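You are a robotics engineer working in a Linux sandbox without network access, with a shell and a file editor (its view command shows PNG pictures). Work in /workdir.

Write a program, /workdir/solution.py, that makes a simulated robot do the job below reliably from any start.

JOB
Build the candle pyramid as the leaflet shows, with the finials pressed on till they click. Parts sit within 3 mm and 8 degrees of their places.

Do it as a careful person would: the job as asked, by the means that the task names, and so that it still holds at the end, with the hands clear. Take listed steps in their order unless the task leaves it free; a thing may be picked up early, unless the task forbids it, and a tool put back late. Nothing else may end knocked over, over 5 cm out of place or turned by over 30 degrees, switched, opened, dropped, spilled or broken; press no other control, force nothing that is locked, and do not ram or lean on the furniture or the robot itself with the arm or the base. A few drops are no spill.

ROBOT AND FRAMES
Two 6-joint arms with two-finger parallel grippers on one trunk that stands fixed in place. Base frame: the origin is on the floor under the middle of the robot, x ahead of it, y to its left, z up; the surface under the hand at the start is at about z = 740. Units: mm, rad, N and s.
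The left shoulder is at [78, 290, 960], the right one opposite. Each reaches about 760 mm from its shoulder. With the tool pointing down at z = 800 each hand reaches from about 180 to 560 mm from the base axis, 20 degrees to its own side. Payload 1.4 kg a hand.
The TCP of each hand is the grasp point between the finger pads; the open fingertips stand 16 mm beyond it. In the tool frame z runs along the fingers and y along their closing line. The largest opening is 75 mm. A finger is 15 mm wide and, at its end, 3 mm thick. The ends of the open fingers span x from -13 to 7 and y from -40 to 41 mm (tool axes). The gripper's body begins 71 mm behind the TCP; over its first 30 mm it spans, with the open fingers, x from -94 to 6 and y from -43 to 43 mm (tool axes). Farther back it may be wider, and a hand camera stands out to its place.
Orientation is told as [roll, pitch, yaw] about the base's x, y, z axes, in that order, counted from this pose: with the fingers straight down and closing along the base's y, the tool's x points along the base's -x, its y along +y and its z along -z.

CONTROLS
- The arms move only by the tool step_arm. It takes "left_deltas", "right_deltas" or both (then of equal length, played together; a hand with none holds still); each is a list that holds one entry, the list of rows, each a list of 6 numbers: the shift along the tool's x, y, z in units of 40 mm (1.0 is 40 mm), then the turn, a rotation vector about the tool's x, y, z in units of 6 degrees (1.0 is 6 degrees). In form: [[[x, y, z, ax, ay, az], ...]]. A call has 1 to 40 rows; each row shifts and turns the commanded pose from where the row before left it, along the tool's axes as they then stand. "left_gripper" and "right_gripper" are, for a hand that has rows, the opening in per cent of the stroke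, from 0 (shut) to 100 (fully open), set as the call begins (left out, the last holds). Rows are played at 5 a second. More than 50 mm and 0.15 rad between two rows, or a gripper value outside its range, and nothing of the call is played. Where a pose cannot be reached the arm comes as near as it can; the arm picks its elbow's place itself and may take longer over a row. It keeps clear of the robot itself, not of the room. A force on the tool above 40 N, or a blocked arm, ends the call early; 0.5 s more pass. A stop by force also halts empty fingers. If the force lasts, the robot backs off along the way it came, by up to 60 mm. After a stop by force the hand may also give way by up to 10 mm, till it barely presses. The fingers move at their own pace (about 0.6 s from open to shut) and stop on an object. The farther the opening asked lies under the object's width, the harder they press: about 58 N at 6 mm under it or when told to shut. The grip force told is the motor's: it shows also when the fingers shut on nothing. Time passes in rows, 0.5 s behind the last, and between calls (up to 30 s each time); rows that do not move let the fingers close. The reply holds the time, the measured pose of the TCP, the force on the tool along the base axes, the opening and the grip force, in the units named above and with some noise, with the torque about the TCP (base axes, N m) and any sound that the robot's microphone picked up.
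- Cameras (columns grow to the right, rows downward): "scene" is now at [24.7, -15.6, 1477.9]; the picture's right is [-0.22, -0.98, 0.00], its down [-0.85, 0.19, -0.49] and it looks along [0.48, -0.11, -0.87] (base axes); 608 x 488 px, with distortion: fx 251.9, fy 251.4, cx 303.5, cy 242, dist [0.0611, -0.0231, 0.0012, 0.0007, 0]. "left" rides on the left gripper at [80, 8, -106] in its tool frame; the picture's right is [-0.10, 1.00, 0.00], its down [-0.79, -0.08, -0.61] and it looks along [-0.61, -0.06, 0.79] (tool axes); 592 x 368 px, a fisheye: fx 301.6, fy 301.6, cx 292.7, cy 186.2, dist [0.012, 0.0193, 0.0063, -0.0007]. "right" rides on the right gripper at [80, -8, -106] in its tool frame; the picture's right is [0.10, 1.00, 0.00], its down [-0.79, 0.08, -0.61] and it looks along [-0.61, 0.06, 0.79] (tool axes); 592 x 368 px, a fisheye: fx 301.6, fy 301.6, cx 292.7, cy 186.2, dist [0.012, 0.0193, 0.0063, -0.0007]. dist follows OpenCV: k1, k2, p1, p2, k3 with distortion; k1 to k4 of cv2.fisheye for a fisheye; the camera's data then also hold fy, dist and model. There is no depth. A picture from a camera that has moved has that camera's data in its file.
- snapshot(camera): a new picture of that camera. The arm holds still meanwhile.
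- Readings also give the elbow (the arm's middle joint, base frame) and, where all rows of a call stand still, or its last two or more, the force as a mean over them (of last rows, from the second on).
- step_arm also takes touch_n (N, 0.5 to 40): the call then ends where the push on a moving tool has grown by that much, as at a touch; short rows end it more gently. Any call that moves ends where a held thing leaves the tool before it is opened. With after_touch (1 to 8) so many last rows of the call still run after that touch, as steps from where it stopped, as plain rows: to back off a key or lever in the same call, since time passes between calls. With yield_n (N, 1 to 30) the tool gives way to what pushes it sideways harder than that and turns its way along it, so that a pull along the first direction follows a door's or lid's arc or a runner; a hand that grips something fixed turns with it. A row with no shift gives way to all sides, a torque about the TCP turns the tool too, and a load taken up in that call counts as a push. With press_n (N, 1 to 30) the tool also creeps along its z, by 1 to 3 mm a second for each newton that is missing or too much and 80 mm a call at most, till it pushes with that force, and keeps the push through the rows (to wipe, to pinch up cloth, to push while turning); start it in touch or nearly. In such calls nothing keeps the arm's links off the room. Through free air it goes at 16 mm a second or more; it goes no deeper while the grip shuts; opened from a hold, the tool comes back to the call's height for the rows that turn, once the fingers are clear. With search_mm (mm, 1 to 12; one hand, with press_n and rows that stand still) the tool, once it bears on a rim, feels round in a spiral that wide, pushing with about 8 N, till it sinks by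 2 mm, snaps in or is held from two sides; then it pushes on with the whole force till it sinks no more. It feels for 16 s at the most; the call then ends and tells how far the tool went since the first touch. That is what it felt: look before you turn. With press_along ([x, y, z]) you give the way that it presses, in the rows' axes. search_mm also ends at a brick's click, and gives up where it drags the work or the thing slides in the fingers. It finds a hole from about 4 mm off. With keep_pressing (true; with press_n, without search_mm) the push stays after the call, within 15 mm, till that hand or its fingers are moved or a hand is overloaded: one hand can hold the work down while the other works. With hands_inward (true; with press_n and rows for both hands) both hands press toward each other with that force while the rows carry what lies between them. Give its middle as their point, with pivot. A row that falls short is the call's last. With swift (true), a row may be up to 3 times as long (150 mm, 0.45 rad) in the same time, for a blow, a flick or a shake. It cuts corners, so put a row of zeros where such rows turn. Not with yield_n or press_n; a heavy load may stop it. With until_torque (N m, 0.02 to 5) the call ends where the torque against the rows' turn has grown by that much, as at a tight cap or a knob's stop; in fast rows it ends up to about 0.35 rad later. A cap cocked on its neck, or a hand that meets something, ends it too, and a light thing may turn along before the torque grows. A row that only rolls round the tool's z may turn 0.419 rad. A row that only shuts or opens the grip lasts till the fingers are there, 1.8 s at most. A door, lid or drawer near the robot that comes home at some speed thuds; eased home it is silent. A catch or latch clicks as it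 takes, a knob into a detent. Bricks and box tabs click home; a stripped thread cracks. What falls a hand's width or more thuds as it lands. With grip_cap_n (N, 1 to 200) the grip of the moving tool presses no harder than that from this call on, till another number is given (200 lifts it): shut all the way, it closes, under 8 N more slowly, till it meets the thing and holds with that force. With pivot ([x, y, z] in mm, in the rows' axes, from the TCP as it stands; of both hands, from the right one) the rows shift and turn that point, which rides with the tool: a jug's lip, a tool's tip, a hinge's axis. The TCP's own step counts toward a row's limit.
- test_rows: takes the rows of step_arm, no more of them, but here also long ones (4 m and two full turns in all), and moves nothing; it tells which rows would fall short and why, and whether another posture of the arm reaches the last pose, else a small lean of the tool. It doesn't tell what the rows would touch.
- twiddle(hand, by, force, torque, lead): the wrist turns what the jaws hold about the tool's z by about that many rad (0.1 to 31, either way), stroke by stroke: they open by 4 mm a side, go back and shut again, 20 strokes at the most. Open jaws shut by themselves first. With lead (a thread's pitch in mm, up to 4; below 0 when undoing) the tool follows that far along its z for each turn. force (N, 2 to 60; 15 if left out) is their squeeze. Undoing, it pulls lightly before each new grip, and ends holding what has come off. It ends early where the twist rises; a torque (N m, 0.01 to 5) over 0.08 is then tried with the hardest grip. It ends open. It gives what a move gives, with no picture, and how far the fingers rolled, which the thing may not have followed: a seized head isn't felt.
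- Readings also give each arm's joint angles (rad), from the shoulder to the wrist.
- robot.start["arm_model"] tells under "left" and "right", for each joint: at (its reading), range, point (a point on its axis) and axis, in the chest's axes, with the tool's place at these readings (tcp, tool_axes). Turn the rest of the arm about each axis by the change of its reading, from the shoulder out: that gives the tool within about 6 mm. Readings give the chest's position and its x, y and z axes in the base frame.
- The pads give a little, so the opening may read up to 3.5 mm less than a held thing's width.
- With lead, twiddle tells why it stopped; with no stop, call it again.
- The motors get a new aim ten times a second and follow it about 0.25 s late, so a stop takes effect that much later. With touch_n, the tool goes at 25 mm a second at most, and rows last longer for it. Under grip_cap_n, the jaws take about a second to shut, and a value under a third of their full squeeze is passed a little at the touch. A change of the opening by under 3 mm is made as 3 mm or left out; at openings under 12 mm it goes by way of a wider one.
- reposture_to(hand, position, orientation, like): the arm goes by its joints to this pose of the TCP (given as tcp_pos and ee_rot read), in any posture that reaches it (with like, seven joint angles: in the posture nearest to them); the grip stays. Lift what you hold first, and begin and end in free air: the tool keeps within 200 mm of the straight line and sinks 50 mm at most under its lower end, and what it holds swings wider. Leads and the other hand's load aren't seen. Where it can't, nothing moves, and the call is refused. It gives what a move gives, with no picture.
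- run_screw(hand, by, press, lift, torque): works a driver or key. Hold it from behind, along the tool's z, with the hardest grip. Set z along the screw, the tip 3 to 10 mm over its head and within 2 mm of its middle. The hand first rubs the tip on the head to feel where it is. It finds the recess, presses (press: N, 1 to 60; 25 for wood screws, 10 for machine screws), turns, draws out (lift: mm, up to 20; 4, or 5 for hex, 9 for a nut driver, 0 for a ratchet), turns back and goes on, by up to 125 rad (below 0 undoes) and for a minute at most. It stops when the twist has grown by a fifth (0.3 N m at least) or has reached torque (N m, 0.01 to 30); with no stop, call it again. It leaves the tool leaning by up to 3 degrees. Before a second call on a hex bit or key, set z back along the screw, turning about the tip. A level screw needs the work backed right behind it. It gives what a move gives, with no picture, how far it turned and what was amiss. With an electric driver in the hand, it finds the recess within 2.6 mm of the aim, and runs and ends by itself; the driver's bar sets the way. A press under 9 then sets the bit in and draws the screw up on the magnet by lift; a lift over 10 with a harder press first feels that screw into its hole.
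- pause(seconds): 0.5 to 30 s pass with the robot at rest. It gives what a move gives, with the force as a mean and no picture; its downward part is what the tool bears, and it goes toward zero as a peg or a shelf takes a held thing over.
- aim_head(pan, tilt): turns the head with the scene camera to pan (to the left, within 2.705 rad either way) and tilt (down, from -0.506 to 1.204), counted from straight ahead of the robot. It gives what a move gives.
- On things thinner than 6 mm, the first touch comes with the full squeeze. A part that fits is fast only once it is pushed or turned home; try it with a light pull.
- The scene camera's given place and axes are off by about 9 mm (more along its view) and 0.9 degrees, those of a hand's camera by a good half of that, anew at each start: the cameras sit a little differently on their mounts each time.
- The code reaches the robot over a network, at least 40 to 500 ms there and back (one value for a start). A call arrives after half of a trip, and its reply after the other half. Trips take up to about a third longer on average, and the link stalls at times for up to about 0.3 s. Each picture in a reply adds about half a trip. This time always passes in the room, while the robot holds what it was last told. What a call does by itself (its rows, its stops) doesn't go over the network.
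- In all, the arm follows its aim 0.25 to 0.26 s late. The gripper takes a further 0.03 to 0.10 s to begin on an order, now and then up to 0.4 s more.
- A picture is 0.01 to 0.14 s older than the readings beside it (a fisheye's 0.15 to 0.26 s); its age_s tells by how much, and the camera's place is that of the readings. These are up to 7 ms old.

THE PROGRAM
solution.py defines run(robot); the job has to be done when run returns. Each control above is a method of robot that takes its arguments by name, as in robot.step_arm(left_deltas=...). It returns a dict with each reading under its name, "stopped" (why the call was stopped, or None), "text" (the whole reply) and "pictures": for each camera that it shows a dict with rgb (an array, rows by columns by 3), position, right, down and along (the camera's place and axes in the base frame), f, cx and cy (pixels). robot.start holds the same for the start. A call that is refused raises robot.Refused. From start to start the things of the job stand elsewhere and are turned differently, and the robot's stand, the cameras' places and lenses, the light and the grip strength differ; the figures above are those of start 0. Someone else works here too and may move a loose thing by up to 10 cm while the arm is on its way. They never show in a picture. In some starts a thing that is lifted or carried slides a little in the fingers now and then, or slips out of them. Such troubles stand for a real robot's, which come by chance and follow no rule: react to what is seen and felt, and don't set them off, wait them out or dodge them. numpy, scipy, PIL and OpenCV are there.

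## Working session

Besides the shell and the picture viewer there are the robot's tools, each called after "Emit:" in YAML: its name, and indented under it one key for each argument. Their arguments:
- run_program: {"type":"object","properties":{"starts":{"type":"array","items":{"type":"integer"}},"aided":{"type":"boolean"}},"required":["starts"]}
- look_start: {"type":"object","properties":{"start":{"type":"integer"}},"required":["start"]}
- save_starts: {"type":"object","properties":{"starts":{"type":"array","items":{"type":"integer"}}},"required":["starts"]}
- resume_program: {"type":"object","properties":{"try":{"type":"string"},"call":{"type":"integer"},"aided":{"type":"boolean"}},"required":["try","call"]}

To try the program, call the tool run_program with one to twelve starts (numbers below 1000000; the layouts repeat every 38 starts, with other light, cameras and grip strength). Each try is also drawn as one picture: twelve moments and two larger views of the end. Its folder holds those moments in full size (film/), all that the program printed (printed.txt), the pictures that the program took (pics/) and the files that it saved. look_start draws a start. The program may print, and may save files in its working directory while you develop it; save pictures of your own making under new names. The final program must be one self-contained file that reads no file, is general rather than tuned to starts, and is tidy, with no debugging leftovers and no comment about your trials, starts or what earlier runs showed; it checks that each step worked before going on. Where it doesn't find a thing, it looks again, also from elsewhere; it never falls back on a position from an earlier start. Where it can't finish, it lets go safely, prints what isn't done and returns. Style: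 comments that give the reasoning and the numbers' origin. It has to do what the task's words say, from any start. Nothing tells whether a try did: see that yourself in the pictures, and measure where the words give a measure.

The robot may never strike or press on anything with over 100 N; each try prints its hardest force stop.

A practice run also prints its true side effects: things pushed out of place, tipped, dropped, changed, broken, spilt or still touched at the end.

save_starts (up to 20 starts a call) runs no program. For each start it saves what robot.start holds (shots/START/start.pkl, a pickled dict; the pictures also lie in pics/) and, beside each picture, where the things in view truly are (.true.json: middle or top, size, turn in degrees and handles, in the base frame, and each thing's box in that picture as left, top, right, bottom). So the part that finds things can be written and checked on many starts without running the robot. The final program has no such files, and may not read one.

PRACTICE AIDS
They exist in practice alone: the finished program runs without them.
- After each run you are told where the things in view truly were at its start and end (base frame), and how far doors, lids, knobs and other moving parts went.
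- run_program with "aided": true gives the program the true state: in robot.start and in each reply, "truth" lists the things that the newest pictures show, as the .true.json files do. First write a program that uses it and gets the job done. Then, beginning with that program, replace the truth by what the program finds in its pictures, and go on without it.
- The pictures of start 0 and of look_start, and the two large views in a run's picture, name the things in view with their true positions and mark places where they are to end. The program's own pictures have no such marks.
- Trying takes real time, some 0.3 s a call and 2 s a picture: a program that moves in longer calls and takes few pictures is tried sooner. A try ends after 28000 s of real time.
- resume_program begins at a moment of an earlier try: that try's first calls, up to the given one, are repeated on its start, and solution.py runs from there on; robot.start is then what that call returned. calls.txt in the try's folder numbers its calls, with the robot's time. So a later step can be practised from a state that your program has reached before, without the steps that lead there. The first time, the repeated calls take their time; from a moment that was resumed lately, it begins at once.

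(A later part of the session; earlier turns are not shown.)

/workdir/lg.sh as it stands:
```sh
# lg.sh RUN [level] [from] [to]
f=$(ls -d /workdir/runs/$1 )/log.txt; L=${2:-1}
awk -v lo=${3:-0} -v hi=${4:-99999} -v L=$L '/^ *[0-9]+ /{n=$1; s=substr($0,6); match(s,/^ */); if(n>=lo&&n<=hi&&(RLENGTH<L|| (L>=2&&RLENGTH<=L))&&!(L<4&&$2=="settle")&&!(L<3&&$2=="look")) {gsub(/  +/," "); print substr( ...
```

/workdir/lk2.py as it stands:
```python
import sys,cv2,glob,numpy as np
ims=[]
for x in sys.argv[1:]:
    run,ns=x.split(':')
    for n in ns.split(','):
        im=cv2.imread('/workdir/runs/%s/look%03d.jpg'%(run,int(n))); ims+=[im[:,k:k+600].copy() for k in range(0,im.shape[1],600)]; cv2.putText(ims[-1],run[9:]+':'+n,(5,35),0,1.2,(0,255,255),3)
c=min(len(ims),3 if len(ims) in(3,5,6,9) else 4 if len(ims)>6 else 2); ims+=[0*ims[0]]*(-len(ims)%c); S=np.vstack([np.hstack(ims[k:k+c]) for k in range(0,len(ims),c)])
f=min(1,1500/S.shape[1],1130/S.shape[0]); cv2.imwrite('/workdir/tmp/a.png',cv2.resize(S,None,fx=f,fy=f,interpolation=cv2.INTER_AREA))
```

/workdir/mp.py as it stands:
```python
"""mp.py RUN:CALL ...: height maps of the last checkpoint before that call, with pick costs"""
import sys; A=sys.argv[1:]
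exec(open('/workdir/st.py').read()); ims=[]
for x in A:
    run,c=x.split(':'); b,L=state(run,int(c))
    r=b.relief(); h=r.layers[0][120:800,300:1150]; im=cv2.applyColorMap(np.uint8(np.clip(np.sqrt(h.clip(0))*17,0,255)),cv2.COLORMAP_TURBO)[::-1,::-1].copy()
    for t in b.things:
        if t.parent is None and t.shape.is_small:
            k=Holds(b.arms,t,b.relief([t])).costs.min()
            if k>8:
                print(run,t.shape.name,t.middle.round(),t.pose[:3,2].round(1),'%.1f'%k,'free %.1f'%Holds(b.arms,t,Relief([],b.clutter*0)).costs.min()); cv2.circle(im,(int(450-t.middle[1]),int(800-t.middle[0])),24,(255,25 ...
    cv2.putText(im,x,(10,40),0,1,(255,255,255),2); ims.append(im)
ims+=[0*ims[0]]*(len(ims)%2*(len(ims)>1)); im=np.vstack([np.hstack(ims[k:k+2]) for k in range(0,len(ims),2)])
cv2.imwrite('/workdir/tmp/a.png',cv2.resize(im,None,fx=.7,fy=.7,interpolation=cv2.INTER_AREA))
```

Emit:
run_program:
  starts: [21,23,24,26,27,29,30,32,33,34,35,36]
  aided: true

```text
start 21: the program ran to its end; ended at 2337 s after 1276 calls; force stops 0; side effects: none; picture: runs/038_start21/film.png
truly, at the start (base frame, mm): pyramid base middle [545.0, 10.0, 755.0], turned -90.0 degrees; maple turntable middle [426.0, -302.0, 753.0], turned 81.0 degrees; cherry crown middle [608.0, -229.0, 752.0], turned 27.0 degrees; fan shaft middle [358.0, -134.0, 825.0], turned -90.0 degrees; vane wheel middle [553.0, 230.0, 763.0], turned -94.0 degrees; maple pillar middle [420.0, 291.0, 822.0], turned -96.0 degrees; turned tree middle [314.0, -187.0, 767.0], turned -165.0 degrees; red candle middle [367.0, 296.0, 780.0], turned -96.0 degrees; maple pillar middle [416.0, 243.0, 822.0], turned -96.0 degrees; turned tree middle [301.0, 84.0, 767.0],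 turned 19.0 degrees; red candle middle [362.0, 248.0, 780.0], turned -96.0 degrees; maple pillar middle [411.0, 195.0, 822.0], turned -96.0 degrees; turned tree middle [413.0, 44.0, 767.0], turned -81.0 degrees; red candle middle [357.0, 201.0, 780.0], turned -96.0 degrees; maple pillar middle [406.0, 148.0, 822.0], turned -96.0 degrees; turned tree middle [416.0, -22.0, 767.0], turned 14.0 degrees
truly, at the end (base frame, mm): pyramid base middle [522.0, 28.0, 755.0], turned -130.0 degrees; maple turntable middle [522.0, 28.0, 776.0], turned 141.0 degrees; cherry crown middle [522.0, 28.0, 883.0], turned 50.0 degrees; vane wheel middle [522.0, 27.0, 941.0], turned -119.0 degrees; maple pillar middle [527.0, -30.0, 818.0], turned -128.0 degrees; turned tree middle [499.0, 47.0, 791.0], turned -135.0 degrees; red candle middle [574.0, 89.0, 796.0], turned -137.0 degrees; red candle middle [461.0, 79.0, 796.0], turned -86.0 degrees; maple pillar middle [517.0, 86.0, 818.0], turned -91.0 degrees; turned tree middle [503.0, 5.0, 791.0], turned -29.0 degrees; red candle middle [472.0, -33.0, 796.0], turned -149.0 degrees; maple pillar middle [464.0, 23.0, 819.0], turned -107.0 degrees; walnut finial middle [580.0, 33.0, 895.0], turned -155.0 degrees; walnut finial middle [517.0, 86.0, 895.0], turned 95.0 degrees; walnut finial middle [464.0, 23.0, 895.0], turned -129.0 degrees; turned pot middle [360.0, 545.0, 759.0], turned -90.0 degrees
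Trouble: the pillar does not go in.

start 23: the program ran to its end; ended at 2475 s after 1139 calls; force stops 0; side effects: none; picture: runs/038_start23/film.png
truly, at the start (base frame, mm): pyramid base middle [595.0, 60.0, 755.0], turned -90.0 degrees; maple turntable middle [485.0, -185.0, 753.0], turned -90.0 degrees; cherry crown middle [655.0, -136.0, 752.0], turned -100.0 degrees; fan shaft middle [408.0, -84.0, 825.0], turned -90.0 degrees; vane wheel middle [627.0, 272.0, 763.0], turned -91.0 degrees; maple pillar middle [477.0, 358.0, 822.0], turned -103.0 degrees; turned tree middle [353.0, 107.0, 767.0], turned 113.0 degrees; red candle middle [425.0, 370.0, 780.0], turned -103.0 degrees; maple pillar middle [467.0, 311.0, 822.0], turned -103.0 degrees; turned tree middle [358.0, 21.0, 767.0], turned 40.0 degrees; red candle middle [414.0, 323.0, 780.0], turned -103.0 degrees; maple pillar middle [456.0, 264.0, 822.0], turned -103.0 degrees; turned tree middle [505.0, -109.0, 767.0], turned -123.0 degrees; red candle middle [404.0, 276.0, 780.0], turned -103.0 degrees; maple pillar middle [446.0, 218.0, 822.0], turned -103.0 degrees; turned tree middle [599.0, -245.0, 767.0], turned 167.0 degrees
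truly, at the end (base frame, mm): pyramid base middle [583.0, 69.0, 755.0], turned -55.0 degrees; maple turntable middle [582.0, 69.0, 776.0], turned -54.0 degrees; cherry crown middle [582.0, 69.0, 883.0], turned -55.0 degrees; fan shaft middle [582.0, 70.0, 851.0], turned -66.0 degrees; vane wheel middle [582.0, 69.0, 941.0], turned -109.0 degrees; maple pillar middle [573.0, 12.0, 818.0], turned -152.0 degrees; maple pillar middle [592.0, 126.0, 818.0], turned -117.0 degrees; red candle middle [518.0, 23.0, 796.0], turned -95.0 degrees; turned tree middle [565.0, 94.0, 791.0], turned -127.0 degrees; red candle middle [537.0, 134.0, 796.0], turned -119.0 degrees; maple pillar middle [525.0, 79.0, 819.0], turned -125.0 degrees; turned tree middle [558.0, 52.0, 791.0], turned -166.0 degrees; red candle middle [629.0, 5.0, 796.0], turned -109.0 degrees; walnut finial middle [573.0, 12.0, 895.0], turned -145.0 degrees; walnut finial middle [640.0, 59.0, 895.0], turned 152.0 degrees; walnut finial middle [525.0, 79.0, 895.0], turned -127.0 degrees

start 24: the program ran to its end; ended at 2473 s after 1088 calls; force stops 0; side effects: none; picture: runs/038_start24/film.png
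truly, at the start (base frame, mm): pyramid base middle [595.0, 110.0, 755.0], turned -90.0 degrees; maple turntable middle [491.0, -161.0, 753.0], turned 22.0 degrees; cherry crown middle [651.0, -127.0, 752.0], turned -17.0 degrees; fan shaft middle [415.0, -15.0, 825.0], turned -88.0 degrees; vane wheel middle [629.0, 317.0, 763.0], turned -91.0 degrees; maple pillar middle [491.0, 424.0, 822.0], turned -92.0 degrees; turned tree middle [365.0, 96.0, 767.0], turned -156.0 degrees; red candle middle [437.0, 426.0, 780.0], turned -92.0 degrees; maple pillar middle [490.0, 376.0, 822.0], turned -92.0 degrees; turned tree middle [356.0, 335.0, 767.0], turned -146.0 degrees; red candle middle [436.0, 378.0, 780.0], turned -92.0 degrees; maple pillar middle [488.0, 328.0, 822.0], turned -92.0 degrees; turned tree middle [355.0, 190.0, 767.0], turned -52.0 degrees; red candle middle [434.0, 330.0, 780.0], turned -92.0 degrees; maple pillar middle [487.0, 280.0, 822.0], turned -92.0 degrees; turned tree middle [539.0, -73.0, 767.0], turned -79.0 degrees
truly, at the end (base frame, mm): pyramid base middle [553.0, 94.0, 755.0], turned -51.0 degrees; maple turntable middle [552.0, 94.0, 776.0], turned 42.0 degrees; cherry crown middle [553.0, 94.0, 883.0], turned 38.0 degrees; fan shaft middle [415.0, -15.0, 825.0], turned -88.0 degrees; vane wheel middle [629.0, 317.0, 763.0], turned -91.0 degrees; maple pillar middle [495.0, 100.0, 819.0], turned -133.0 degrees; turned tree middle [530.0, 74.0, 791.0], turned -104.0 degrees; red candle middle [616.0, 144.0, 796.0], turned -174.0 degrees; maple pillar middle [546.0, 36.0, 818.0], turned -132.0 degrees; turned tree middle [572.0, 71.0, 791.0], turned 154.0 degrees; red candle middle [490.0, 44.0, 796.0], turned -131.0 degrees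; maple pillar middle [559.0, 151.0, 818.0], turned -109.0 degrees; turned tree middle [532.0, 116.0, 791.0], turned -78.0 degrees; red candle middle [503.0, 156.0, 796.0], turned -123.0 degrees; maple pillar middle [610.0, 87.0, 818.0], turned -113.0 degrees; turned tree middle [575.0, 114.0, 791.0], turned -12.0 degrees
Trouble: no part for this step can be got at.
Trouble: no part for this step can be got at.
Trouble: no part for this step can be got at.
Trouble: no part for this step can be got at.
Trouble: no part for this step can be got at.
Trouble: no part for this step can be got at.
Trouble: no part for this step can be got at.
Trouble: no part for this step can be got at.

start 26: the program ran to its end; ended at 2904 s after 1358 calls; force stops 0; side effects: none; picture: runs/038_start26/film.png
truly, at the start (base frame, mm): pyramid base middle [568.0, 19.0, 755.0], turned -87.0 degrees; maple turntable middle [446.0, -240.0, 753.0], turned -84.0 degrees; cherry crown middle [602.0, -238.0, 752.0], turned -167.0 degrees; fan shaft middle [358.0, -134.0, 825.0], turned -90.0 degrees; vane wheel middle [560.0, 243.0, 763.0], turned 178.0 degrees; maple pillar middle [402.0, 280.0, 822.0], turned -87.0 degrees; turned tree middle [312.0, -203.0, 767.0], turned 91.0 degrees; red candle middle [348.0, 277.0, 780.0], turned -87.0 degrees; maple pillar middle [405.0, 232.0, 822.0], turned -87.0 degrees; turned tree middle [425.0, 62.0, 767.0], turned -100.0 degrees; red candle middle [351.0, 229.0, 780.0], turned -87.0 degrees; maple pillar middle [408.0, 184.0, 822.0], turned -87.0 degrees; turned tree middle [307.0, -113.0, 767.0], turned 22.0 degrees; red candle middle [354.0, 181.0, 780.0], turned -87.0 degrees; maple pillar middle [411.0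, 136.0, 822.0], turned -87.0 degrees; turned tree middle [409.0, 3.0, 767.0], turned -41.0 degrees
truly, at the end (base frame, mm): pyramid base middle [569.0, 10.0, 755.0], turned -56.0 degrees; maple turntable middle [568.0, 10.0, 776.0], turned -59.0 degrees; cherry crown middle [569.0, 9.0, 882.0], turned -146.0 degrees; fan shaft middle [568.0, 10.0, 851.0], turned -68.0 degrees; vane wheel middle [568.0, 10.0, 941.0], turned 125.0 degrees; maple pillar middle [580.0, 67.0, 818.0], turned -110.0 degrees; red candle middle [634.0, 55.0, 796.0], turned 28.0 degrees; maple pillar middle [512.0, 21.0, 818.0], turned -106.0 degrees; turned tree middle [553.0, 35.0, 791.0], turned -160.0 degrees; red candle middle [503.0, -35.0, 796.0], turned -131.0 degrees; maple pillar middle [558.0, -47.0, 818.0], turned -114.0 degrees; turned tree middle [543.0, -6.0, 791.0], turned 93.0 degrees; red candle middle [524.0, 76.0, 796.0], turned -83.0 degrees; red candle middle [614.0, -56.0, 796.0], turned -81.0 degrees; walnut finial middle [626.0, -1.0, 895.0], turned -127.0 degrees; walnut finial middle [580.0, 67.0, 895.0], turned -138.0 degrees
Trouble: the left arm does not get to where it is sent.
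Trouble: the left arm does not get to where it is sent.

start 27: the program ran to its end; ended at 2745 s after 1303 calls; force stops 0; side effects: none; picture: runs/038_start27/film.png
truly, at the start (base frame, mm): pyramid base middle [484.0, 12.0, 755.0], turned 179.0 degrees; maple turntable middle [345.0, -272.0, 753.0], turned -118.0 degrees; cherry crown middle [517.0, -212.0, 752.0], turned -96.0 degrees; fan shaft middle [258.0, -134.0, 825.0], turned -90.0 degrees; vane wheel middle [495.0, 216.0, 763.0], turned -85.0 degrees; maple pillar middle [312.0, 264.0, 822.0], turned -93.0 degrees; turned tree middle [348.0, -7.0, 767.0], turned -71.0 degrees; red candle middle [258.0, 266.0, 780.0], turned -93.0 degrees; maple pillar middle [310.0, 216.0, 822.0], turned -93.0 degrees; turned tree middle [367.0, 294.0, 767.0], turned -172.0 degrees; red candle middle [256.0, 218.0, 780.0], turned -93.0 degrees; maple pillar middle [308.0, 168.0, 822.0], turned -93.0 degrees; turned tree middle [208.0, -12.0, 767.0], turned -4.0 degrees; red candle middle [254.0, 170.0, 780.0], turned -93.0 degrees; maple pillar middle [306.0, 120.0, 822.0], turned -93.0 degrees; turned tree middle [309.0, 60.0, 767.0], turned 86.0 degrees
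truly, at the end (base frame, mm): pyramid base middle [481.0, 9.0, 755.0], turned 179.0 degrees; maple turntable middle [481.0, 10.0, 776.0], turned -89.0 degrees; cherry crown middle [481.0, 9.0, 882.0], turned -91.0 degrees; fan shaft middle [481.0, 9.0, 851.0], turned -45.0 degrees; vane wheel middle [480.0, 9.0, 941.0], turned -101.0 degrees; maple pillar middle [439.0, -31.0, 818.0], turned -98.0 degrees; red candle middle [402.0, 11.0, 796.0], turned -155.0 degrees; maple pillar middle [440.0, 51.0, 818.0], turned -107.0 degrees; red candle middle [480.0, -71.0, 796.0], turned -111.0 degrees; turned tree middle [451.0, 9.0, 791.0], turned -165.0 degrees; red candle middle [483.0, 89.0, 796.0], turned -54.0 degrees; maple pillar middle [521.0, -33.0, 818.0], turned -118.0 degrees; walnut finial middle [440.0, 51.0, 895.0], turned -168.0 degrees; walnut finial middle [523.0, 49.0, 895.0], turned -161.0 degrees; walnut finial middle [439.0, -31.0, 895.0], turned -141.0 degrees; turned pot middle [260.0, 545.0, 759.0], turned -90.0 degrees
Trouble: the fan shaft does not go in.

start 29: the program ran to its end; ended at 2615 s after 1210 calls; force stops 0; side effects: none; picture: runs/038_start29/film.png
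truly, at the start (base frame, mm): pyramid base middle [531.0, 54.0, 755.0], turned -85.0 degrees; maple turntable middle [399.0, -150.0, 753.0], turned -89.0 degrees; cherry crown middle [535.0, -140.0, 752.0], turned -90.0 degrees; fan shaft middle [308.0, -84.0, 825.0], turned -90.0 degrees; vane wheel middle [528.0, 284.0, 763.0], turned -85.0 degrees; maple pillar middle [369.0, 362.0, 822.0], turned -81.0 degrees; turned tree middle [267.0, -32.0, 767.0], turned -115.0 degrees; red candle middle [315.0, 353.0, 780.0], turned -81.0 degrees; maple pillar middle [376.0, 315.0, 822.0], turned -81.0 degrees; turned tree middle [378.0, 101.0, 749.0], turned 89.0 degrees; red candle middle [323.0, 306.0, 780.0], turned -81.0 degrees; maple pillar middle [384.0, 267.0, 822.0], turned -81.0 degrees; turned tree middle [281.0, -126.0, 767.0], turned -79.0 degrees; red candle middle [331.0, 259.0, 780.0], turned -81.0 degrees; maple pillar middle [392.0, 220.0, 822.0], turned -81.0 degrees; turned tree middle [255.0, 271.0, 767.0], turned 45.0 degrees
truly, at the end (base frame, mm): pyramid base middle [511.0, 58.0, 755.0], turned -58.0 degrees; maple turntable middle [511.0, 58.0, 776.0], turned -59.0 degrees; cherry crown middle [511.0, 57.0, 883.0], turned -58.0 degrees; fan shaft middle [511.0, 58.0, 851.0], turned -60.0 degrees; vane wheel middle [510.0, 58.0, 941.0], turned -107.0 degrees; maple pillar middle [524.0, 114.0, 818.0], turned -112.0 degrees; turned tree middle [496.0, 84.0, 791.0], turned -26.0 degrees; red candle middle [469.0, 125.0, 796.0], turned -170.0 degrees; maple pillar middle [498.0, 1.0, 818.0], turned -117.0 degrees; turned tree middle [485.0, 43.0, 791.0], turned 65.0 degrees; red candle middle [444.0, 15.0, 796.0], turned -89.0 degrees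; maple pillar middle [454.0, 70.0, 819.0], turned -111.0 degrees; red candle middle [554.0, -10.0, 796.0], turned -57.0 degrees; walnut finial middle [568.0, 45.0, 895.0], turned -135.0 degrees; walnut finial middle [454.0, 70.0, 895.0], turned -127.0 degrees; walnut finial middle [498.0, 1.0, 895.0], turned 171.0 degrees

start 30: the program ran to its end; ended at 1542 s after 676 calls; force stops 0; side effects: none; picture: runs/038_start30/film.png
truly, at the start (base frame, mm): pyramid base middle [450.0, 56.0, 755.0], turned -91.0 degrees; maple turntable middle [352.0, -203.0, 753.0], turned -93.0 degrees; cherry crown middle [573.0, -143.0, 752.0], turned -93.0 degrees; fan shaft middle [258.0, -67.0, 825.0], turned -90.0 degrees; vane wheel middle [430.0, 275.0, 763.0], turned -97.0 degrees; maple pillar middle [294.0, 356.0, 822.0], turned -91.0 degrees; turned tree middle [215.0, -35.0, 767.0], turned -12.0 degrees; red candle middle [240.0, 356.0, 780.0], turned -91.0 degrees; maple pillar middle [293.0, 308.0, 822.0], turned -91.0 degrees; turned tree middle [298.0, 64.0, 767.0], turned 153.0 degrees; red candle middle [239.0, 308.0, 780.0], turned -91.0 degrees; maple pillar middle [293.0, 260.0, 822.0], turned -91.0 degrees; turned tree middle [262.0, -215.0, 767.0], turned 177.0 degrees; red candle middle [239.0, 260.0, 780.0], turned -91.0 degrees; maple pillar middle [292.0, 212.0, 822.0], turned -91.0 degrees; turned tree middle [211.0, -256.0, 767.0], turned 120.0 degrees
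truly, at the end (base frame, mm): pyramid base middle [450.0, 56.0, 755.0], turned -91.0 degrees; maple turntable middle [450.0, 56.0, 776.0], turned -95.0 degrees; cherry crown middle [573.0, -143.0, 752.0], turned -93.0 degrees; fan shaft middle [258.0, -67.0, 825.0], turned -91.0 degrees; vane wheel middle [430.0, 275.0, 763.0], turned -97.0 degrees; maple pillar middle [304.0, 369.0, 823.0], turned -101.0 degrees; turned tree middle [420.0, 59.0, 791.0], turned 75.0 degrees; red candle middle [241.0, 355.0, 780.0], turned -91.0 degrees; maple pillar middle [298.0, 289.0, 823.0], turned -101.0 degrees; turned tree middle [453.0, 86.0, 791.0], turned 160.0 degrees; red candle middle [240.0, 307.0, 780.0], turned -91.0 degrees; maple pillar middle [293.0, 258.0, 822.0], turned -91.0 degrees; turned tree middle [480.0, 53.0, 791.0], turned -122.0 degrees; red candle middle [239.0, 259.0, 780.0], turned -91.0 degrees; maple pillar middle [292.0, 210.0, 822.0], turned -91.0 degrees; turned tree middle [447.0, 26.0, 791.0], turned -1.0 degrees
Trouble: the tree is not where it was expected.
Trouble: the tree is not where it was seen.
Trouble: the tree lies otherwise than it seemed.
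Trouble: the long rack is not where it was seen.
Trouble: the turntable is not where it was expected.
Trouble: the turntable is not where it was expected.
Trouble: the turntable is not where it was expected.
Trouble: the turntable is not where it was expected.

start 32: the program ran to its end; ended at 2455 s after 1031 calls; force stops 0; side effects: none; picture: runs/038_start32/film.png
truly, at the start (base frame, mm): pyramid base middle [503.0, 106.0, 755.0], turned -90.0 degrees; maple turntable middle [393.0, -148.0, 753.0], turned -96.0 degrees; cherry crown middle [547.0, -92.0, 752.0], turned -174.0 degrees; fan shaft middle [308.0, -34.0, 825.0], turned -90.0 degrees; vane wheel middle [542.0, 315.0, 763.0], turned -88.0 degrees; maple pillar middle [363.0, 405.0, 822.0], turned -99.0 degrees; turned tree middle [418.0, 401.0, 767.0], turned 8.0 degrees; red candle middle [309.0, 414.0, 780.0], turned -99.0 degrees; maple pillar middle [355.0, 358.0, 822.0], turned -99.0 degrees; turned tree middle [274.0, -51.0, 767.0], turned 69.0 degrees; red candle middle [302.0, 366.0, 780.0], turned -99.0 degrees; maple pillar middle [348.0, 310.0, 822.0], turned -99.0 degrees; turned tree middle [443.0, -32.0, 767.0], turned -135.0 degrees; red candle middle [294.0, 319.0, 780.0], turned -99.0 degrees; maple pillar middle [340.0, 263.0, 822.0], turned -99.0 degrees; turned tree middle [263.0, 79.0, 767.0], turned 29.0 degrees
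truly, at the end (base frame, mm): pyramid base middle [501.0, 107.0, 755.0], turned -89.0 degrees; maple turntable middle [500.0, 107.0, 776.0], turned -87.0 degrees; cherry crown middle [500.0, 107.0, 882.0], turned -179.0 degrees; vane wheel middle [501.0, 107.0, 941.0], turned -108.0 degrees; maple pillar middle [459.0, 147.0, 818.0], turned -143.0 degrees; maple pillar middle [461.0, 65.0, 818.0], turned -145.0 degrees; turned tree middle [471.0, 105.0, 791.0], turned 33.0 degrees; red candle middle [500.0, 187.0, 796.0], turned -130.0 degrees; red candle middle [421.0, 105.0, 796.0], turned -138.0 degrees; red candle middle [502.0, 27.0, 796.0], turned -117.0 degrees; walnut finial middle [459.0, 147.0, 895.0], turned -179.0 degrees; walnut finial middle [541.0, 149.0, 895.0], turned 131.0 degrees; walnut finial middle [461.0, 65.0, 895.0], turned -168.0 degrees; felt dauber middle [310.0, 478.0, 767.0], turned -90.0 degrees; cherry jam plug middle [355.0, -500.0, 762.0], turned -90.0 degrees; turned lid middle [308.0, 555.0, 756.0], turned -90.0 degrees

start 33: the program ran to its end; ended at 1889 s after 903 calls; force stops 0; side effects: none; picture: runs/038_start33/film.png
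truly, at the start (base frame, mm): pyramid base middle [580.0, 121.0, 755.0], turned -87.0 degrees; maple turntable middle [435.0, -111.0, 753.0], turned -94.0 degrees; cherry crown middle [580.0, -94.0, 752.0], turned -89.0 degrees; fan shaft middle [332.0, -42.0, 825.0], turned -93.0 degrees; vane wheel middle [580.0, 321.0, 763.0], turned 0.0 degrees; maple pillar middle [398.0, 408.0, 822.0], turned -86.0 degrees; turned tree middle [336.0, -96.0, 767.0], turned -144.0 degrees; red candle middle [344.0, 404.0, 780.0], turned -86.0 degrees; maple pillar middle [401.0, 360.0, 822.0], turned -86.0 degrees; turned tree middle [303.0, 115.0, 767.0], turned 144.0 degrees; red candle middle [347.0, 356.0, 780.0], turned -86.0 degrees; maple pillar middle [405.0, 313.0, 822.0], turned -86.0 degrees; turned tree middle [464.0, 354.0, 767.0], turned 112.0 degrees; red candle middle [351.0, 309.0, 780.0], turned -86.0 degrees; maple pillar middle [408.0, 265.0, 822.0], turned -86.0 degrees; turned tree middle [329.0, -202.0, 767.0], turned 15.0 degrees
truly, at the end (base frame, mm): pyramid base middle [546.0, 119.0, 755.0], turned -70.0 degrees; maple turntable middle [546.0, 119.0, 776.0], turned -68.0 degrees; cherry crown middle [546.0, 119.0, 883.0], turned -70.0 degrees; fan shaft middle [332.0, -42.0, 825.0], turned -93.0 degrees; vane wheel middle [580.0, 321.0, 763.0], turned 0.0 degrees; maple pillar middle [521.0, 66.0, 819.0], turned -126.0 degrees; turned tree middle [557.0, 91.0, 791.0], turned -130.0 degrees; red candle middle [621.0, 147.0, 796.0], turned -156.0 degrees; maple pillar middle [494.0, 144.0, 819.0], turned -124.0 degrees; turned tree middle [518.0, 108.0, 791.0], turned 147.0 degrees; red candle middle [520.0, 194.0, 796.0], turned -155.0 degrees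; turned tree middle [535.0, 147.0, 791.0], turned -97.0 degrees; red candle middle [471.0, 92.0, 796.0], turned -145.0 degrees; maple pillar middle [571.0, 172.0, 819.0], turned -91.0 degrees; turned tree middle [574.0, 130.0, 791.0], turned 100.0 degrees; red candle middle [574.0, 44.0, 796.0], turned -74.0 degrees
Trouble: no part for this step can be got at.
Trouble: no part for this step can be got at.
Trouble: no part for this step can be got at.
Trouble: no part for this step can be got at.
Trouble: no part for this step can be got at.
Trouble: no part for this step can be got at.
Trouble: no part for this step can be got at.
Trouble: no part for this step can be got at.

start 34: the program ran to its end; ended at 2670 s after 1411 calls; force stops 0; side effects: none; picture: runs/038_start34/film.png
truly, at the start (base frame, mm): pyramid base middle [472.0, -2.0, 755.0], turned 175.0 degrees; maple turntable middle [361.0, -298.0, 753.0], turned -179.0 degrees; cherry crown middle [505.0, -210.0, 752.0], turned -90.0 degrees; fan shaft middle [258.0, -134.0, 825.0], turned -90.0 degrees; vane wheel middle [455.0, 238.0, 763.0], turned -86.0 degrees; maple pillar middle [303.0, 296.0, 822.0], turned -87.0 degrees; turned tree middle [296.0, 79.0, 767.0], turned -134.0 degrees; red candle middle [249.0, 293.0, 780.0], turned -87.0 degrees; maple pillar middle [305.0, 248.0, 822.0], turned -87.0 degrees; turned tree middle [324.0, 28.0, 767.0], turned 40.0 degrees; red candle middle [251.0, 245.0, 780.0], turned -87.0 degrees; maple pillar middle [308.0, 200.0, 822.0], turned -87.0 degrees; turned tree middle [316.0, -224.0, 767.0], turned 98.0 degrees; red candle middle [254.0, 197.0, 780.0], turned -87.0 degrees; maple pillar middle [310.0, 152.0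, 822.0], turned -87.0 degrees; turned tree middle [222.0, -89.0, 767.0], turned -176.0 degrees
truly, at the end (base frame, mm): pyramid base middle [465.0, 2.0, 755.0], turned 154.0 degrees; maple turntable middle [465.0, 2.0, 776.0], turned -117.0 degrees; cherry crown middle [465.0, 1.0, 883.0], turned -26.0 degrees; fan shaft middle [465.0, 1.0, 851.0], turned 96.0 degrees; vane wheel middle [465.0, 1.0, 941.0], turned -166.0 degrees; maple pillar middle [410.0, -17.0, 819.0], turned -93.0 degrees; turned tree middle [452.0, -25.0, 791.0], turned -131.0 degrees; red candle middle [393.0, 37.0, 796.0], turned -144.0 degrees; maple pillar middle [447.0, 56.0, 818.0], turned -93.0 degrees; red candle middle [431.0, -70.0, 796.0], turned -131.0 degrees; maple pillar middle [520.0, 20.0, 819.0], turned -113.0 degrees; turned tree middle [438.0, 15.0, 791.0], turned -103.0 degrees; red candle middle [501.0, 74.0, 796.0], turned -74.0 degrees; walnut finial middle [447.0, 56.0, 895.0], turned -127.0 degrees; walnut finial middle [484.0, -54.0, 895.0], turned -127.0 degrees; walnut finial middle [410.0, -17.0, 895.0], turned -55.0 degrees
Trouble: the right arm does not get to where it is sent.
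Trouble: the right arm stopped: a row fell short.
Trouble: the right arm does not get to where it is sent.
Trouble: the left arm does not get to where it is sent.
Trouble: the fan shaft is not where it was expected.
Trouble: the fan shaft is not where it was seen.
Trouble: the left arm has no free way.

start 35: the program ran to its end; ended at 2174 s after 1130 calls; force stops 0; side effects: none; picture: runs/038_start35/film.png
truly, at the start (base frame, mm): pyramid base middle [629.0, -51.0, 755.0], turned -179.0 degrees; maple turntable middle [528.0, -282.0, 753.0], turned -170.0 degrees; cherry crown middle [696.0, -269.0, 752.0], turned -65.0 degrees; fan shaft middle [422.0, -209.0, 825.0], turned -87.0 degrees; vane wheel middle [697.0, 184.0, 763.0], turned -91.0 degrees; maple pillar middle [491.0, 212.0, 822.0], turned -92.0 degrees; turned tree middle [364.0, -56.0, 767.0], turned -94.0 degrees; red candle middle [437.0, 214.0, 780.0], turned -92.0 degrees; maple pillar middle [489.0, 164.0, 822.0], turned -92.0 degrees; turned tree middle [357.0, 17.0, 767.0], turned 47.0 degrees; red candle middle [435.0, 166.0, 780.0], turned -92.0 degrees; maple pillar middle [488.0, 116.0, 822.0], turned -92.0 degrees; turned tree middle [477.0, -51.0, 767.0], turned -10.0 degrees; red candle middle [434.0, 118.0, 780.0], turned -92.0 degrees; maple pillar middle [486.0, 68.0, 822.0], turned -92.0 degrees; turned tree middle [518.0, -206.0, 767.0], turned 88.0 degrees
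truly, at the end (base frame, mm): pyramid base middle [585.0, -96.0, 755.0], turned -137.0 degrees; maple turntable middle [585.0, -96.0, 776.0], turned -140.0 degrees; cherry crown middle [585.0, -96.0, 883.0], turned -47.0 degrees; fan shaft middle [585.0, -97.0, 851.0], turned -76.0 degrees; vane wheel middle [585.0, -97.0, 941.0], turned -101.0 degrees; maple pillar middle [527.0, -94.0, 819.0], turned -120.0 degrees; turned tree middle [566.0, -73.0, 791.0], turned -104.0 degrees; red candle middle [527.0, -151.0, 796.0], turned -139.0 degrees; maple pillar middle [584.0, -154.0, 818.0], turned -130.0 degrees; turned tree middle [608.0, -77.0, 791.0], turned 28.0 degrees; red candle middle [531.0, -38.0, 796.0], turned -101.0 degrees; maple pillar middle [587.0, -38.0, 818.0], turned -112.0 degrees; turned tree middle [605.0, -119.0, 791.0], turned -15.0 degrees; red candle middle [641.0, -154.0, 796.0], turned -77.0 degrees; maple pillar middle [643.0, -98.0, 819.0], turned -105.0 degrees; turned tree middle [562.0, -116.0, 791.0], turned 81.0 degrees

start 36: the program ran to its end; ended at 2643 s after 1238 calls; force stops 0; side effects: none; picture: runs/038_start36/film.png
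truly, at the start (base frame, mm): pyramid base middle [545.0, 60.0, 755.0], turned -90.0 degrees; maple turntable middle [437.0, -201.0, 753.0], turned -84.0 degrees; cherry crown middle [609.0, -156.0, 752.0], turned -75.0 degrees; fan shaft middle [358.0, -84.0, 825.0], turned -90.0 degrees; vane wheel middle [588.0, 263.0, 763.0], turned -93.0 degrees; maple pillar middle [413.0, 367.0, 822.0], turned -98.0 degrees; turned tree middle [413.0, 124.0, 767.0], turned -84.0 degrees; red candle middle [359.0, 375.0, 780.0], turned -98.0 degrees; maple pillar middle [406.0, 320.0, 822.0], turned -98.0 degrees; turned tree middle [310.0, -226.0, 767.0], turned 155.0 degrees; red candle middle [353.0, 327.0, 780.0], turned -98.0 degrees; maple pillar middle [399.0, 272.0, 822.0], turned -98.0 degrees; turned tree middle [301.0, 61.0, 767.0], turned 41.0 degrees; red candle middle [346.0, 280.0, 780.0], turned -98.0 degrees; maple pillar middle [392.0, 225.0, 822.0], turned -98.0 degrees; turned tree middle [397.0, -109.0, 767.0], turned 69.0 degrees
truly, at the end (base frame, mm): pyramid base middle [520.0, 50.0, 755.0], turned -47.0 degrees; maple turntable middle [520.0, 50.0, 776.0], turned -49.0 degrees; cherry crown middle [520.0, 50.0, 883.0], turned -47.0 degrees; fan shaft middle [520.0, 49.0, 851.0], turned -61.0 degrees; vane wheel middle [519.0, 49.0, 941.0], turned -117.0 degrees; maple pillar middle [522.0, 108.0, 818.0], turned -123.0 degrees; red candle middle [466.0, 108.0, 796.0], turned -138.0 degrees; maple pillar middle [518.0, -8.0, 819.0], turned -115.0 degrees; turned tree middle [501.0, 72.0, 791.0], turned 64.0 degrees; red candle middle [462.0, -5.0, 796.0], turned -146.0 degrees; maple pillar middle [462.0, 52.0, 818.0], turned -106.0 degrees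; turned tree middle [498.0, 30.0, 791.0], turned 9.0 degrees; walnut finial middle [462.0, 52.0, 895.0], turned -67.0 degrees; walnut finial middle [578.0, 48.0, 895.0], turned -127.0 degrees; walnut finial middle [522.0, 108.0, 895.0], turned -137.0 degrees; felt dauber middle [360.0, 428.0, 767.0], turned -90.0 degrees
Trouble: the fan shaft does not go in.
```

```bash
cd /workdir; for d in runs/038_*; do echo -n "$d $(tail -1 $d/log.txt | cut -c1-40) $(ls $d/pics 2>/dev/null | wc -l) | "; grep CHECKP $d/log.txt | tail -1; done; for s in 24 33; do grep -E "CHECKPOINT|TROUBLE" runs/038_start$s/log.txt | grep -B2 -m1 TROUBLE; grep "find finial" runs/038_start$s/log.txt | head -3 | cut -c1-200; done; python mp.py 038_start24:60 038_start24:1080 038_start33:60 038_start33:900
```

```text
runs/038_start21 1276 DONE 690 | 1274 CHECKPOINT vane wheel t=2330 cpu=267 mem=337
runs/038_start23 1139 DONE 578 | 1137 CHECKPOINT vane wheel t=2468 cpu=439 mem=337
runs/038_start24 RuntimeError: stop 586 | 1018 CHECKPOINT finial t=2276 cpu=544 mem=337
runs/038_start26 1358 DONE 610 | 1356 CHECKPOINT vane wheel t=2896 cpu=421 mem=337
runs/038_start27 1303 DONE 690 | 1301 CHECKPOINT vane wheel t=2737 cpu=259 mem=340
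runs/038_start29 1210 DONE 642 | 1208 CHECKPOINT vane wheel t=2608 cpu=258 mem=375
runs/038_start30 RuntimeError: stop 456 |  622 CHECKPOINT tree t=1380 cpu=372 mem=335
runs/038_start32 1031 DONE 566 | 1029 CHECKPOINT vane wheel t=2447 cpu=225 mem=349
runs/038_start33 RuntimeError: stop 514 |  841 CHECKPOINT finial t=1716 cpu=218 mem=337
runs/038_start34 1411 DONE 778 | 1409 CHECKPOINT vane wheel t=2662 cpu=387 mem=337
runs/038_start35 1130 DONE 606 | 1128 CHECKPOINT vane wheel t=2165 cpu=500 mem=337
runs/038_start36 1238 DONE 638 | 1236 CHECKPOINT vane wheel t=2636 cpu=309 mem=338
 943 CHECKPOINT finial t=2108 cpu=534 mem=337
1018 CHECKPOINT finial t=2276 cpu=544 mem=337
1018 TROUBLE no part for this step can be got at
  43   find finial 0.81/0.77@[446, -75, 748] 0.77/0.80@[473, 34, 748] 0.78/0.76@[509, 228, 748] 0.65/0.78@[737, 26, 748] 0.42/0.44@[466, 571, 748]
 783 CHECKPOINT finial t=1604 cpu=209 mem=337
 841 CHECKPOINT finial t=1716 cpu=218 mem=337
 841 TROUBLE no part for this step can be got at
  43   find finial 0.82/0.78@[688, -1, 748] 0.84/0.75@[410, 130, 748] 0.79/0.78@[418, 9, 748] 0.78/0.76@[476, -187, 748] 0.49/0.44@[452, 582, 748]
038_start24 finial [737.  26. 748.] [ 1.   0.3 -0.1] inf free inf
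038_start24 finial [737.  26. 748.] [ 1.   0.3 -0.1] inf free inf
038_start33 finial [688.  -1. 748.] [ 0.2  1.  -0.1] inf free inf
038_start33 finial [688.  -1. 748.] [ 0.2  1.  -0.1] inf free inf
```

View /workdir/tmp/a.png

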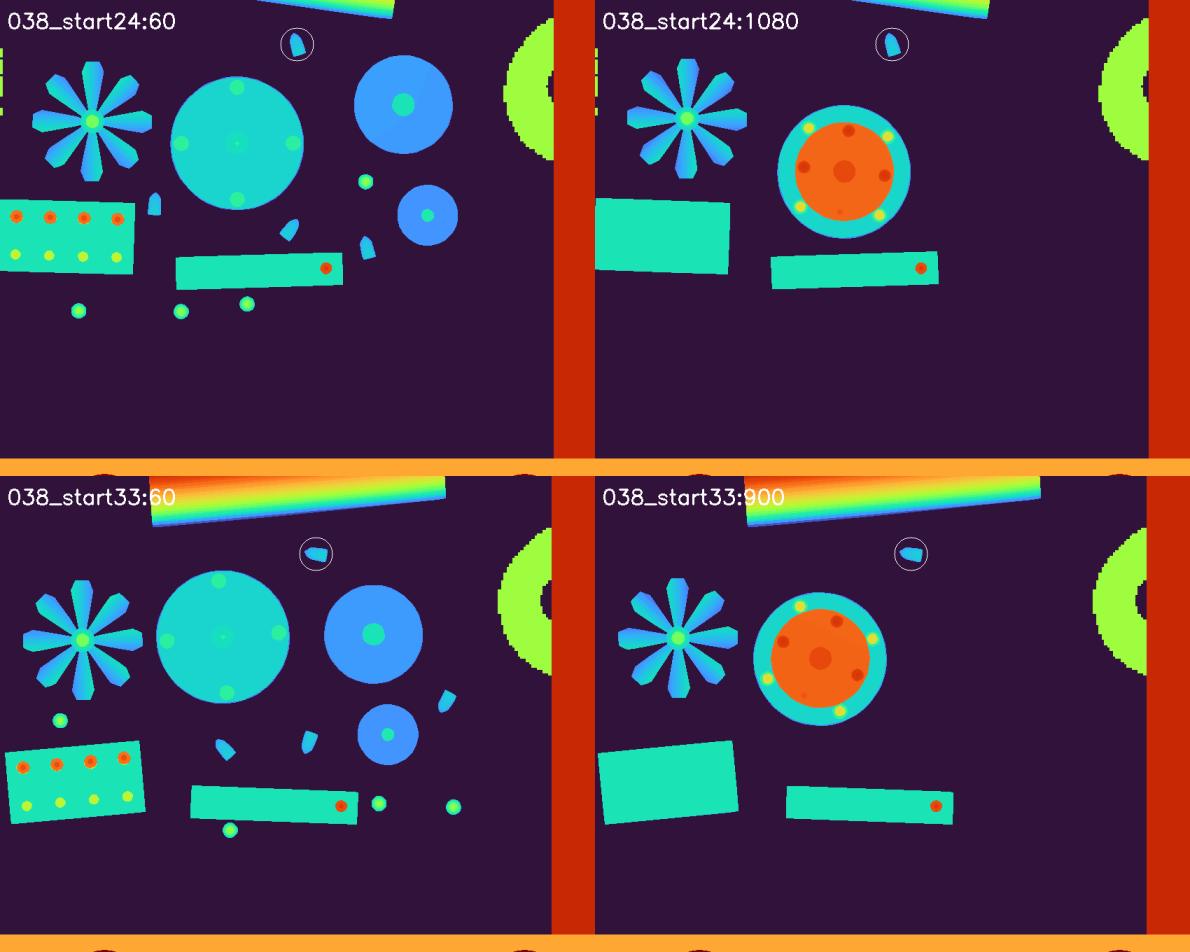

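```bash
cd /workdir && bash lg.sh 038_start30 3 | grep -E "TROUBLE|FETCH|SPIN|base move|HEARD|station|RESULT" | cut -c1-120 | tail -32; bash lg.sh 038_start30 3 600 | grep look
```

```text
 137 RESULT [0.18 0.49 0.21] 0.35
 138 FETCH tree for [492.92 62.01 764.63] cost 2.26
 197 RESULT [-0.12 -0.1 0.61] 0.39
 199 FETCH tree for [463.74 32.54 764.53] cost 4.69
 287 TROUBLE the tree is not where it was expected
 290 FETCH tree for [464. 93.5 764.97] cost 2.77
 297 TROUBLE the tree is not where it was seen
 322 FETCH tree for [464.08 91.98 764.9 ] cost 8.28
 326 TROUBLE the tree lies otherwise than it seemed
 357 FETCH tree for [464.3 91.44 764.94] cost 3.41
 361 TROUBLE the long rack is not where it was seen
 390 FETCH tree for [464.65 91.91 764.94] cost 6.66
 460 RESULT [-0.19 0.39 -0.03] 0.36
 462 FETCH tree for [461.79 32.69 765.26] cost 7.92
 477 deliver station [470.11 -16.85 791.69] 1.02 [ 0.72 0.01 -0.7 ]
 498 RESULT [-3.3 2.89 -4.1 ] 12.96
 499 FETCH tree for [462.8 32.04 764.89] cost 2.43
 569 RESULT [-0.23 0.09 0.33] 0.57
 570 FETCH tree for [433.54 63.62 765.42] cost 10.01
 620 RESULT [-0.16 -0.04 0.54] 0.80
 622 SPIN 3.55
 622 base move turntable [0. 0. 0.] 3.55 0.00 4.05
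 626 TROUBLE the turntable is not where it was expected
 628 SPIN 3.55
 628 base move turntable [0. 0. 0.] 3.55 0.00 4.05
 631 TROUBLE the turntable is not where it was expected
 633 SPIN 3.55
 633 base move turntable [0. 0. 0.] 3.55 0.00 4.05
 637 TROUBLE the turntable is not where it was expected
 670 SPIN 3.55
 670 base move turntable [0. 0. 0.] 3.55 0.00 4.05
 676 TROUBLE the turntable is not where it was expected
 603 look 69 cr70 ba42 tu33 tr61 | lo84 va63 ba71 tu64 tr51 arm [-0.3 -1.2 -1.1]
 606 look 70 cr73 ba43 tu33 tr58 | lo84 va62 ba70 tu63 tr55 arm [-0.3 -0.3 0.1]
 612 look 71 cr74 ba42 tu34 tr58 | lo85 va64 ba71 tu65 tr51 arm [-0.3 -0.2 0.1]
 615 look 72 cr74 ba43 tu65 tr63 | lo84 va62 ba69 tu61 tr54 arm [ 0.3 -0.4 0.1]
 620 look 73 cr75 ba48 tu40 tr66 | lo83 va63 ba71 tu64 tr63 arm [-0.4 0.4 0.5]
 626 look 74 ba40 tu39 arm [0. 0. 0.]
 631 look 75 ba39 tu38 arm [0. 0. 0.]
 637 look 76 ba40 tu39 arm [0. 0. 0.]
 676 look 77 ba40 tu39 arm [0. 0. 0.]
```

```bash
cd /workdir && bash lg.sh 038_start30 3 199 365 | cut -c1-120; python lk2.py 038_start30:74,32,33,34,35,36
```

```text
 199 CHECKPOINT tree t=502 cpu=223 mem=335
 199 FETCH tree for [463.74 32.54 764.53] cost 4.69
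 199 pick [ 225.48 -254.96 767.22] tilt 0 right 1.52 [-0.44 -0.24 -0.86]
 205 look 17 tr67 arm [ 2.2 -1.3 2.6]
 210 look 18 tr65 arm [0.1 0.1 1.3]
 210 at grasp [ 0.41 0.53 -0.2 ]
 211 opening 19.50 21 [-12.1 -0.23 28.5 ]
 213 look 19 tr67 arm [0. 0. 0.]
 213 deliver SEAT [463.99 32.4 791.5 ] 2.94 [-0.1 0.48 -0.87]
 220 observer [-110.04 190.6 46.78] 0.64 908 69
 225 look 20 lo86 ba70 tu70 tr69 | lo37 cr85 ba41 tu27 tr20 arm [-1.5 4.2 1.2]
 238 look 21 lo81 ba64 tu71 tr71 | lo41 cr83 ba42 tu25 tr15 arm [ 0.8 -1.4 -0. ]
 238 miss [-0.96 0.37] h 5.42 [-0.99 -1.77 -0. ]
 245 look 22 lo79 ba64 tu77 tr72 | lo41 cr84 ba41 tu26 tr29 arm [-0.6 1.3 -0.3]
 245 miss [ 1.4 -0.7] h 6.13 [ 0.41 0.01 -0. ]
 248 look 23 lo78 ba65 tu73 tr72 | lo41 cr86 ba42 tu24 tr19 arm [ 0.1 0.4 -0.2]
 248 miss [0.55 0.06] h 6.66 [ 1.55 -1.09 0. ]
 252 look 24 lo80 ba66 tu72 tr76 | lo43 cr83 ba41 tu26 tr28 arm [-0.4 0.9 -0.3]
 252 miss [ 0.94 -0.25] h 5.23 [ 0.49 -0.04 0. ]
 255 look 25 lo79 ba63 tu71 tr74 | lo41 cr87 ba42 tu23 tr19 arm [ 0.2 -0.3 0.4]
 255 miss [-0.09 -0.15] h 5.75 [0.47 0.49 0. ]
 256 dipped [-0.71 -0.09 -0.65]
 257 dipped [-0.91 -0.17 -1.21]
 259 look 26 lo80 ba64 tu73 tr71 | lo43 ba41 tu26 tr34 arm [-0.4 0. -0.2]
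 259 seen [-0.7 -0.33 -1.17]
 265 look 27 lo77 ba66 tu74 tr71 | lo42 cr88 ba41 tu25 tr31 arm [ 0.8 -0.7 0.4]
 265 miss [-0.62 0.29] h 2.90 [-1.14 -0.07 0. ]
 269 look 28 lo77 ba66 tu71 tr71 | lo41 cr89 ba41 tu26 tr29 arm [ 0.8 -1.5 0.3]
 269 miss [-1.26 0.87] h 6.99 [ 1.19 -0.17 -0. ]
 274 look 29 lo79 ba66 tu77 tr73 | lo43 cr86 ba42 tu24 tr20 arm [-0.4 -0.3 -0.3]
 274 miss [ 0.68 -0.71] h 4.41 [-0.58 -0.4 -0. ]
 278 look 30 lo81 ba65 tu73 tr71 | lo42 cr85 ba42 tu25 tr25 arm [-0.1 0.1 -0. ]
 278 miss [-0.07 0.03] h 5.52 [ 0.63 -0.66 -0. ]
 279 dipped [-1.24 0.12 -1.85]
 280 dipped [-1.42 0.35 -1.56]
 282 look 31 lo78 ba53 tu52 tr70 | lo44 ba38 tu20 tr30 arm [ 0.3 0.6 -0.1]
 282 seen [ 0.58 -0.26 -1.51]
 287 look 32 lo82 ba69 tu71 tr5 | lo41 cr85 ba43 tu26 tr9 arm [-0.6 -0.5 0.1]
 287 TROUBLE the tree is not where it was expected
 290 FETCH tree for [464. 93.5 764.97] cost 2.77
 290 pick [461.33 33.62 791.77] tilt 0 right 1.32 [ 0.16 0.69 -0.7 ]
 297 look 33 ba66 lo71 tr32 arm [-0.2 -0.4 -0.4]
 297 TROUBLE the tree is not where it was seen
 322 fallen tr87
 322 find pillar 0.53/0.00@[303, 217, 823] 0.46/0.00@[303, 267, 823] 0.46/0.00@[311, 368, 822] 0.37/0.00@[322, 313, 822]
 322 find pillar 0.65/0.00@[313, 373, 825] 0.63/0.00@[313, 378, 823] 0.63/0.00@[313, 377, 823] 0.63/0.00@[313, 378, 823]
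 322 find tree 0.56/0.39@[228, -30, 767] 0.34/0.16@[391, 6, 767]
 322 find pillar 0.38/0.42@[422, 497, 752] 0.37/0.33@[443, 268, 751]
 322 find tree 0.65/0.60@[398, -2, 771]
 322 find pillar 0.39/0.28@[435, 304, 757] 0.32/0.35@[266, 451, 774]
 322 find pillar 0.36/0.37@[423, 496, 756] 0.30/0.31@[260, 486, 745]
 322 find pillar 0.28/0.30@[263, 468, 761] 0.20/0.35@[269, 418, 795]
 322 find pillar 0.36/0.27@[320, 424, 888] 0.32/0.30@[332, 254, 889]
 322 FETCH tree for [464.08 91.98 764.9 ] cost 8.28
 322 pick [398. -2.09 771.17] tilt 101 right 4.61 [-0.22 0.57 -0.79]
 326 look 34 ba70 lo89 tr62 arm [ 2. -1.4 0.9]
 326 TROUBLE the tree lies otherwise than it seemed
 357 gone tree [399.73 -4.83 749.36] 0.13
 357 fallen tr88
 357 find pillar 0.34/0.00@[308, 364, 822] 0.28/0.00@[296, 313, 822]
 357 find pillar 0.46/0.00@[304, 215, 823] 0.40/0.00@[307, 296, 820]
 357 find tree 0.42/0.20@[394, 4, 767]
 357 find pillar 0.24/0.27@[406, 492, 747] 0.23/0.25@[445, 322, 750]
 357 find tree 0.60/0.55@[399, -1, 771]
 357 find pillar 0.19/0.21@[844, 364, 771] 0.18/0.21@[888, -204, 771]
 357 find pillar 0.26/0.24@[404, 308, 758] 0.25/0.23@[403, 492, 751]
 357 find pillar 0.17/0.22@[252, -96, 780] 0.15/0.22@[660, -72, 780]
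 357 find pillar 0.26/0.21@[316, 412, 888] 0.22/0.22@[604, 87, 911]
 357 FETCH tree for [464.3 91.44 764.94] cost 3.41
 357 pick [311. 69.79 767.21] tilt 0 left 1.51 [-0. -0. -1.]
 361 look 35 lo26 ba42 tr48 arm [2. 0.3 0.9]
 361 TROUBLE the long rack is not where it was seen
<run_path>.Trouble: the turntable is not where it was expected
RuntimeError: stop
```

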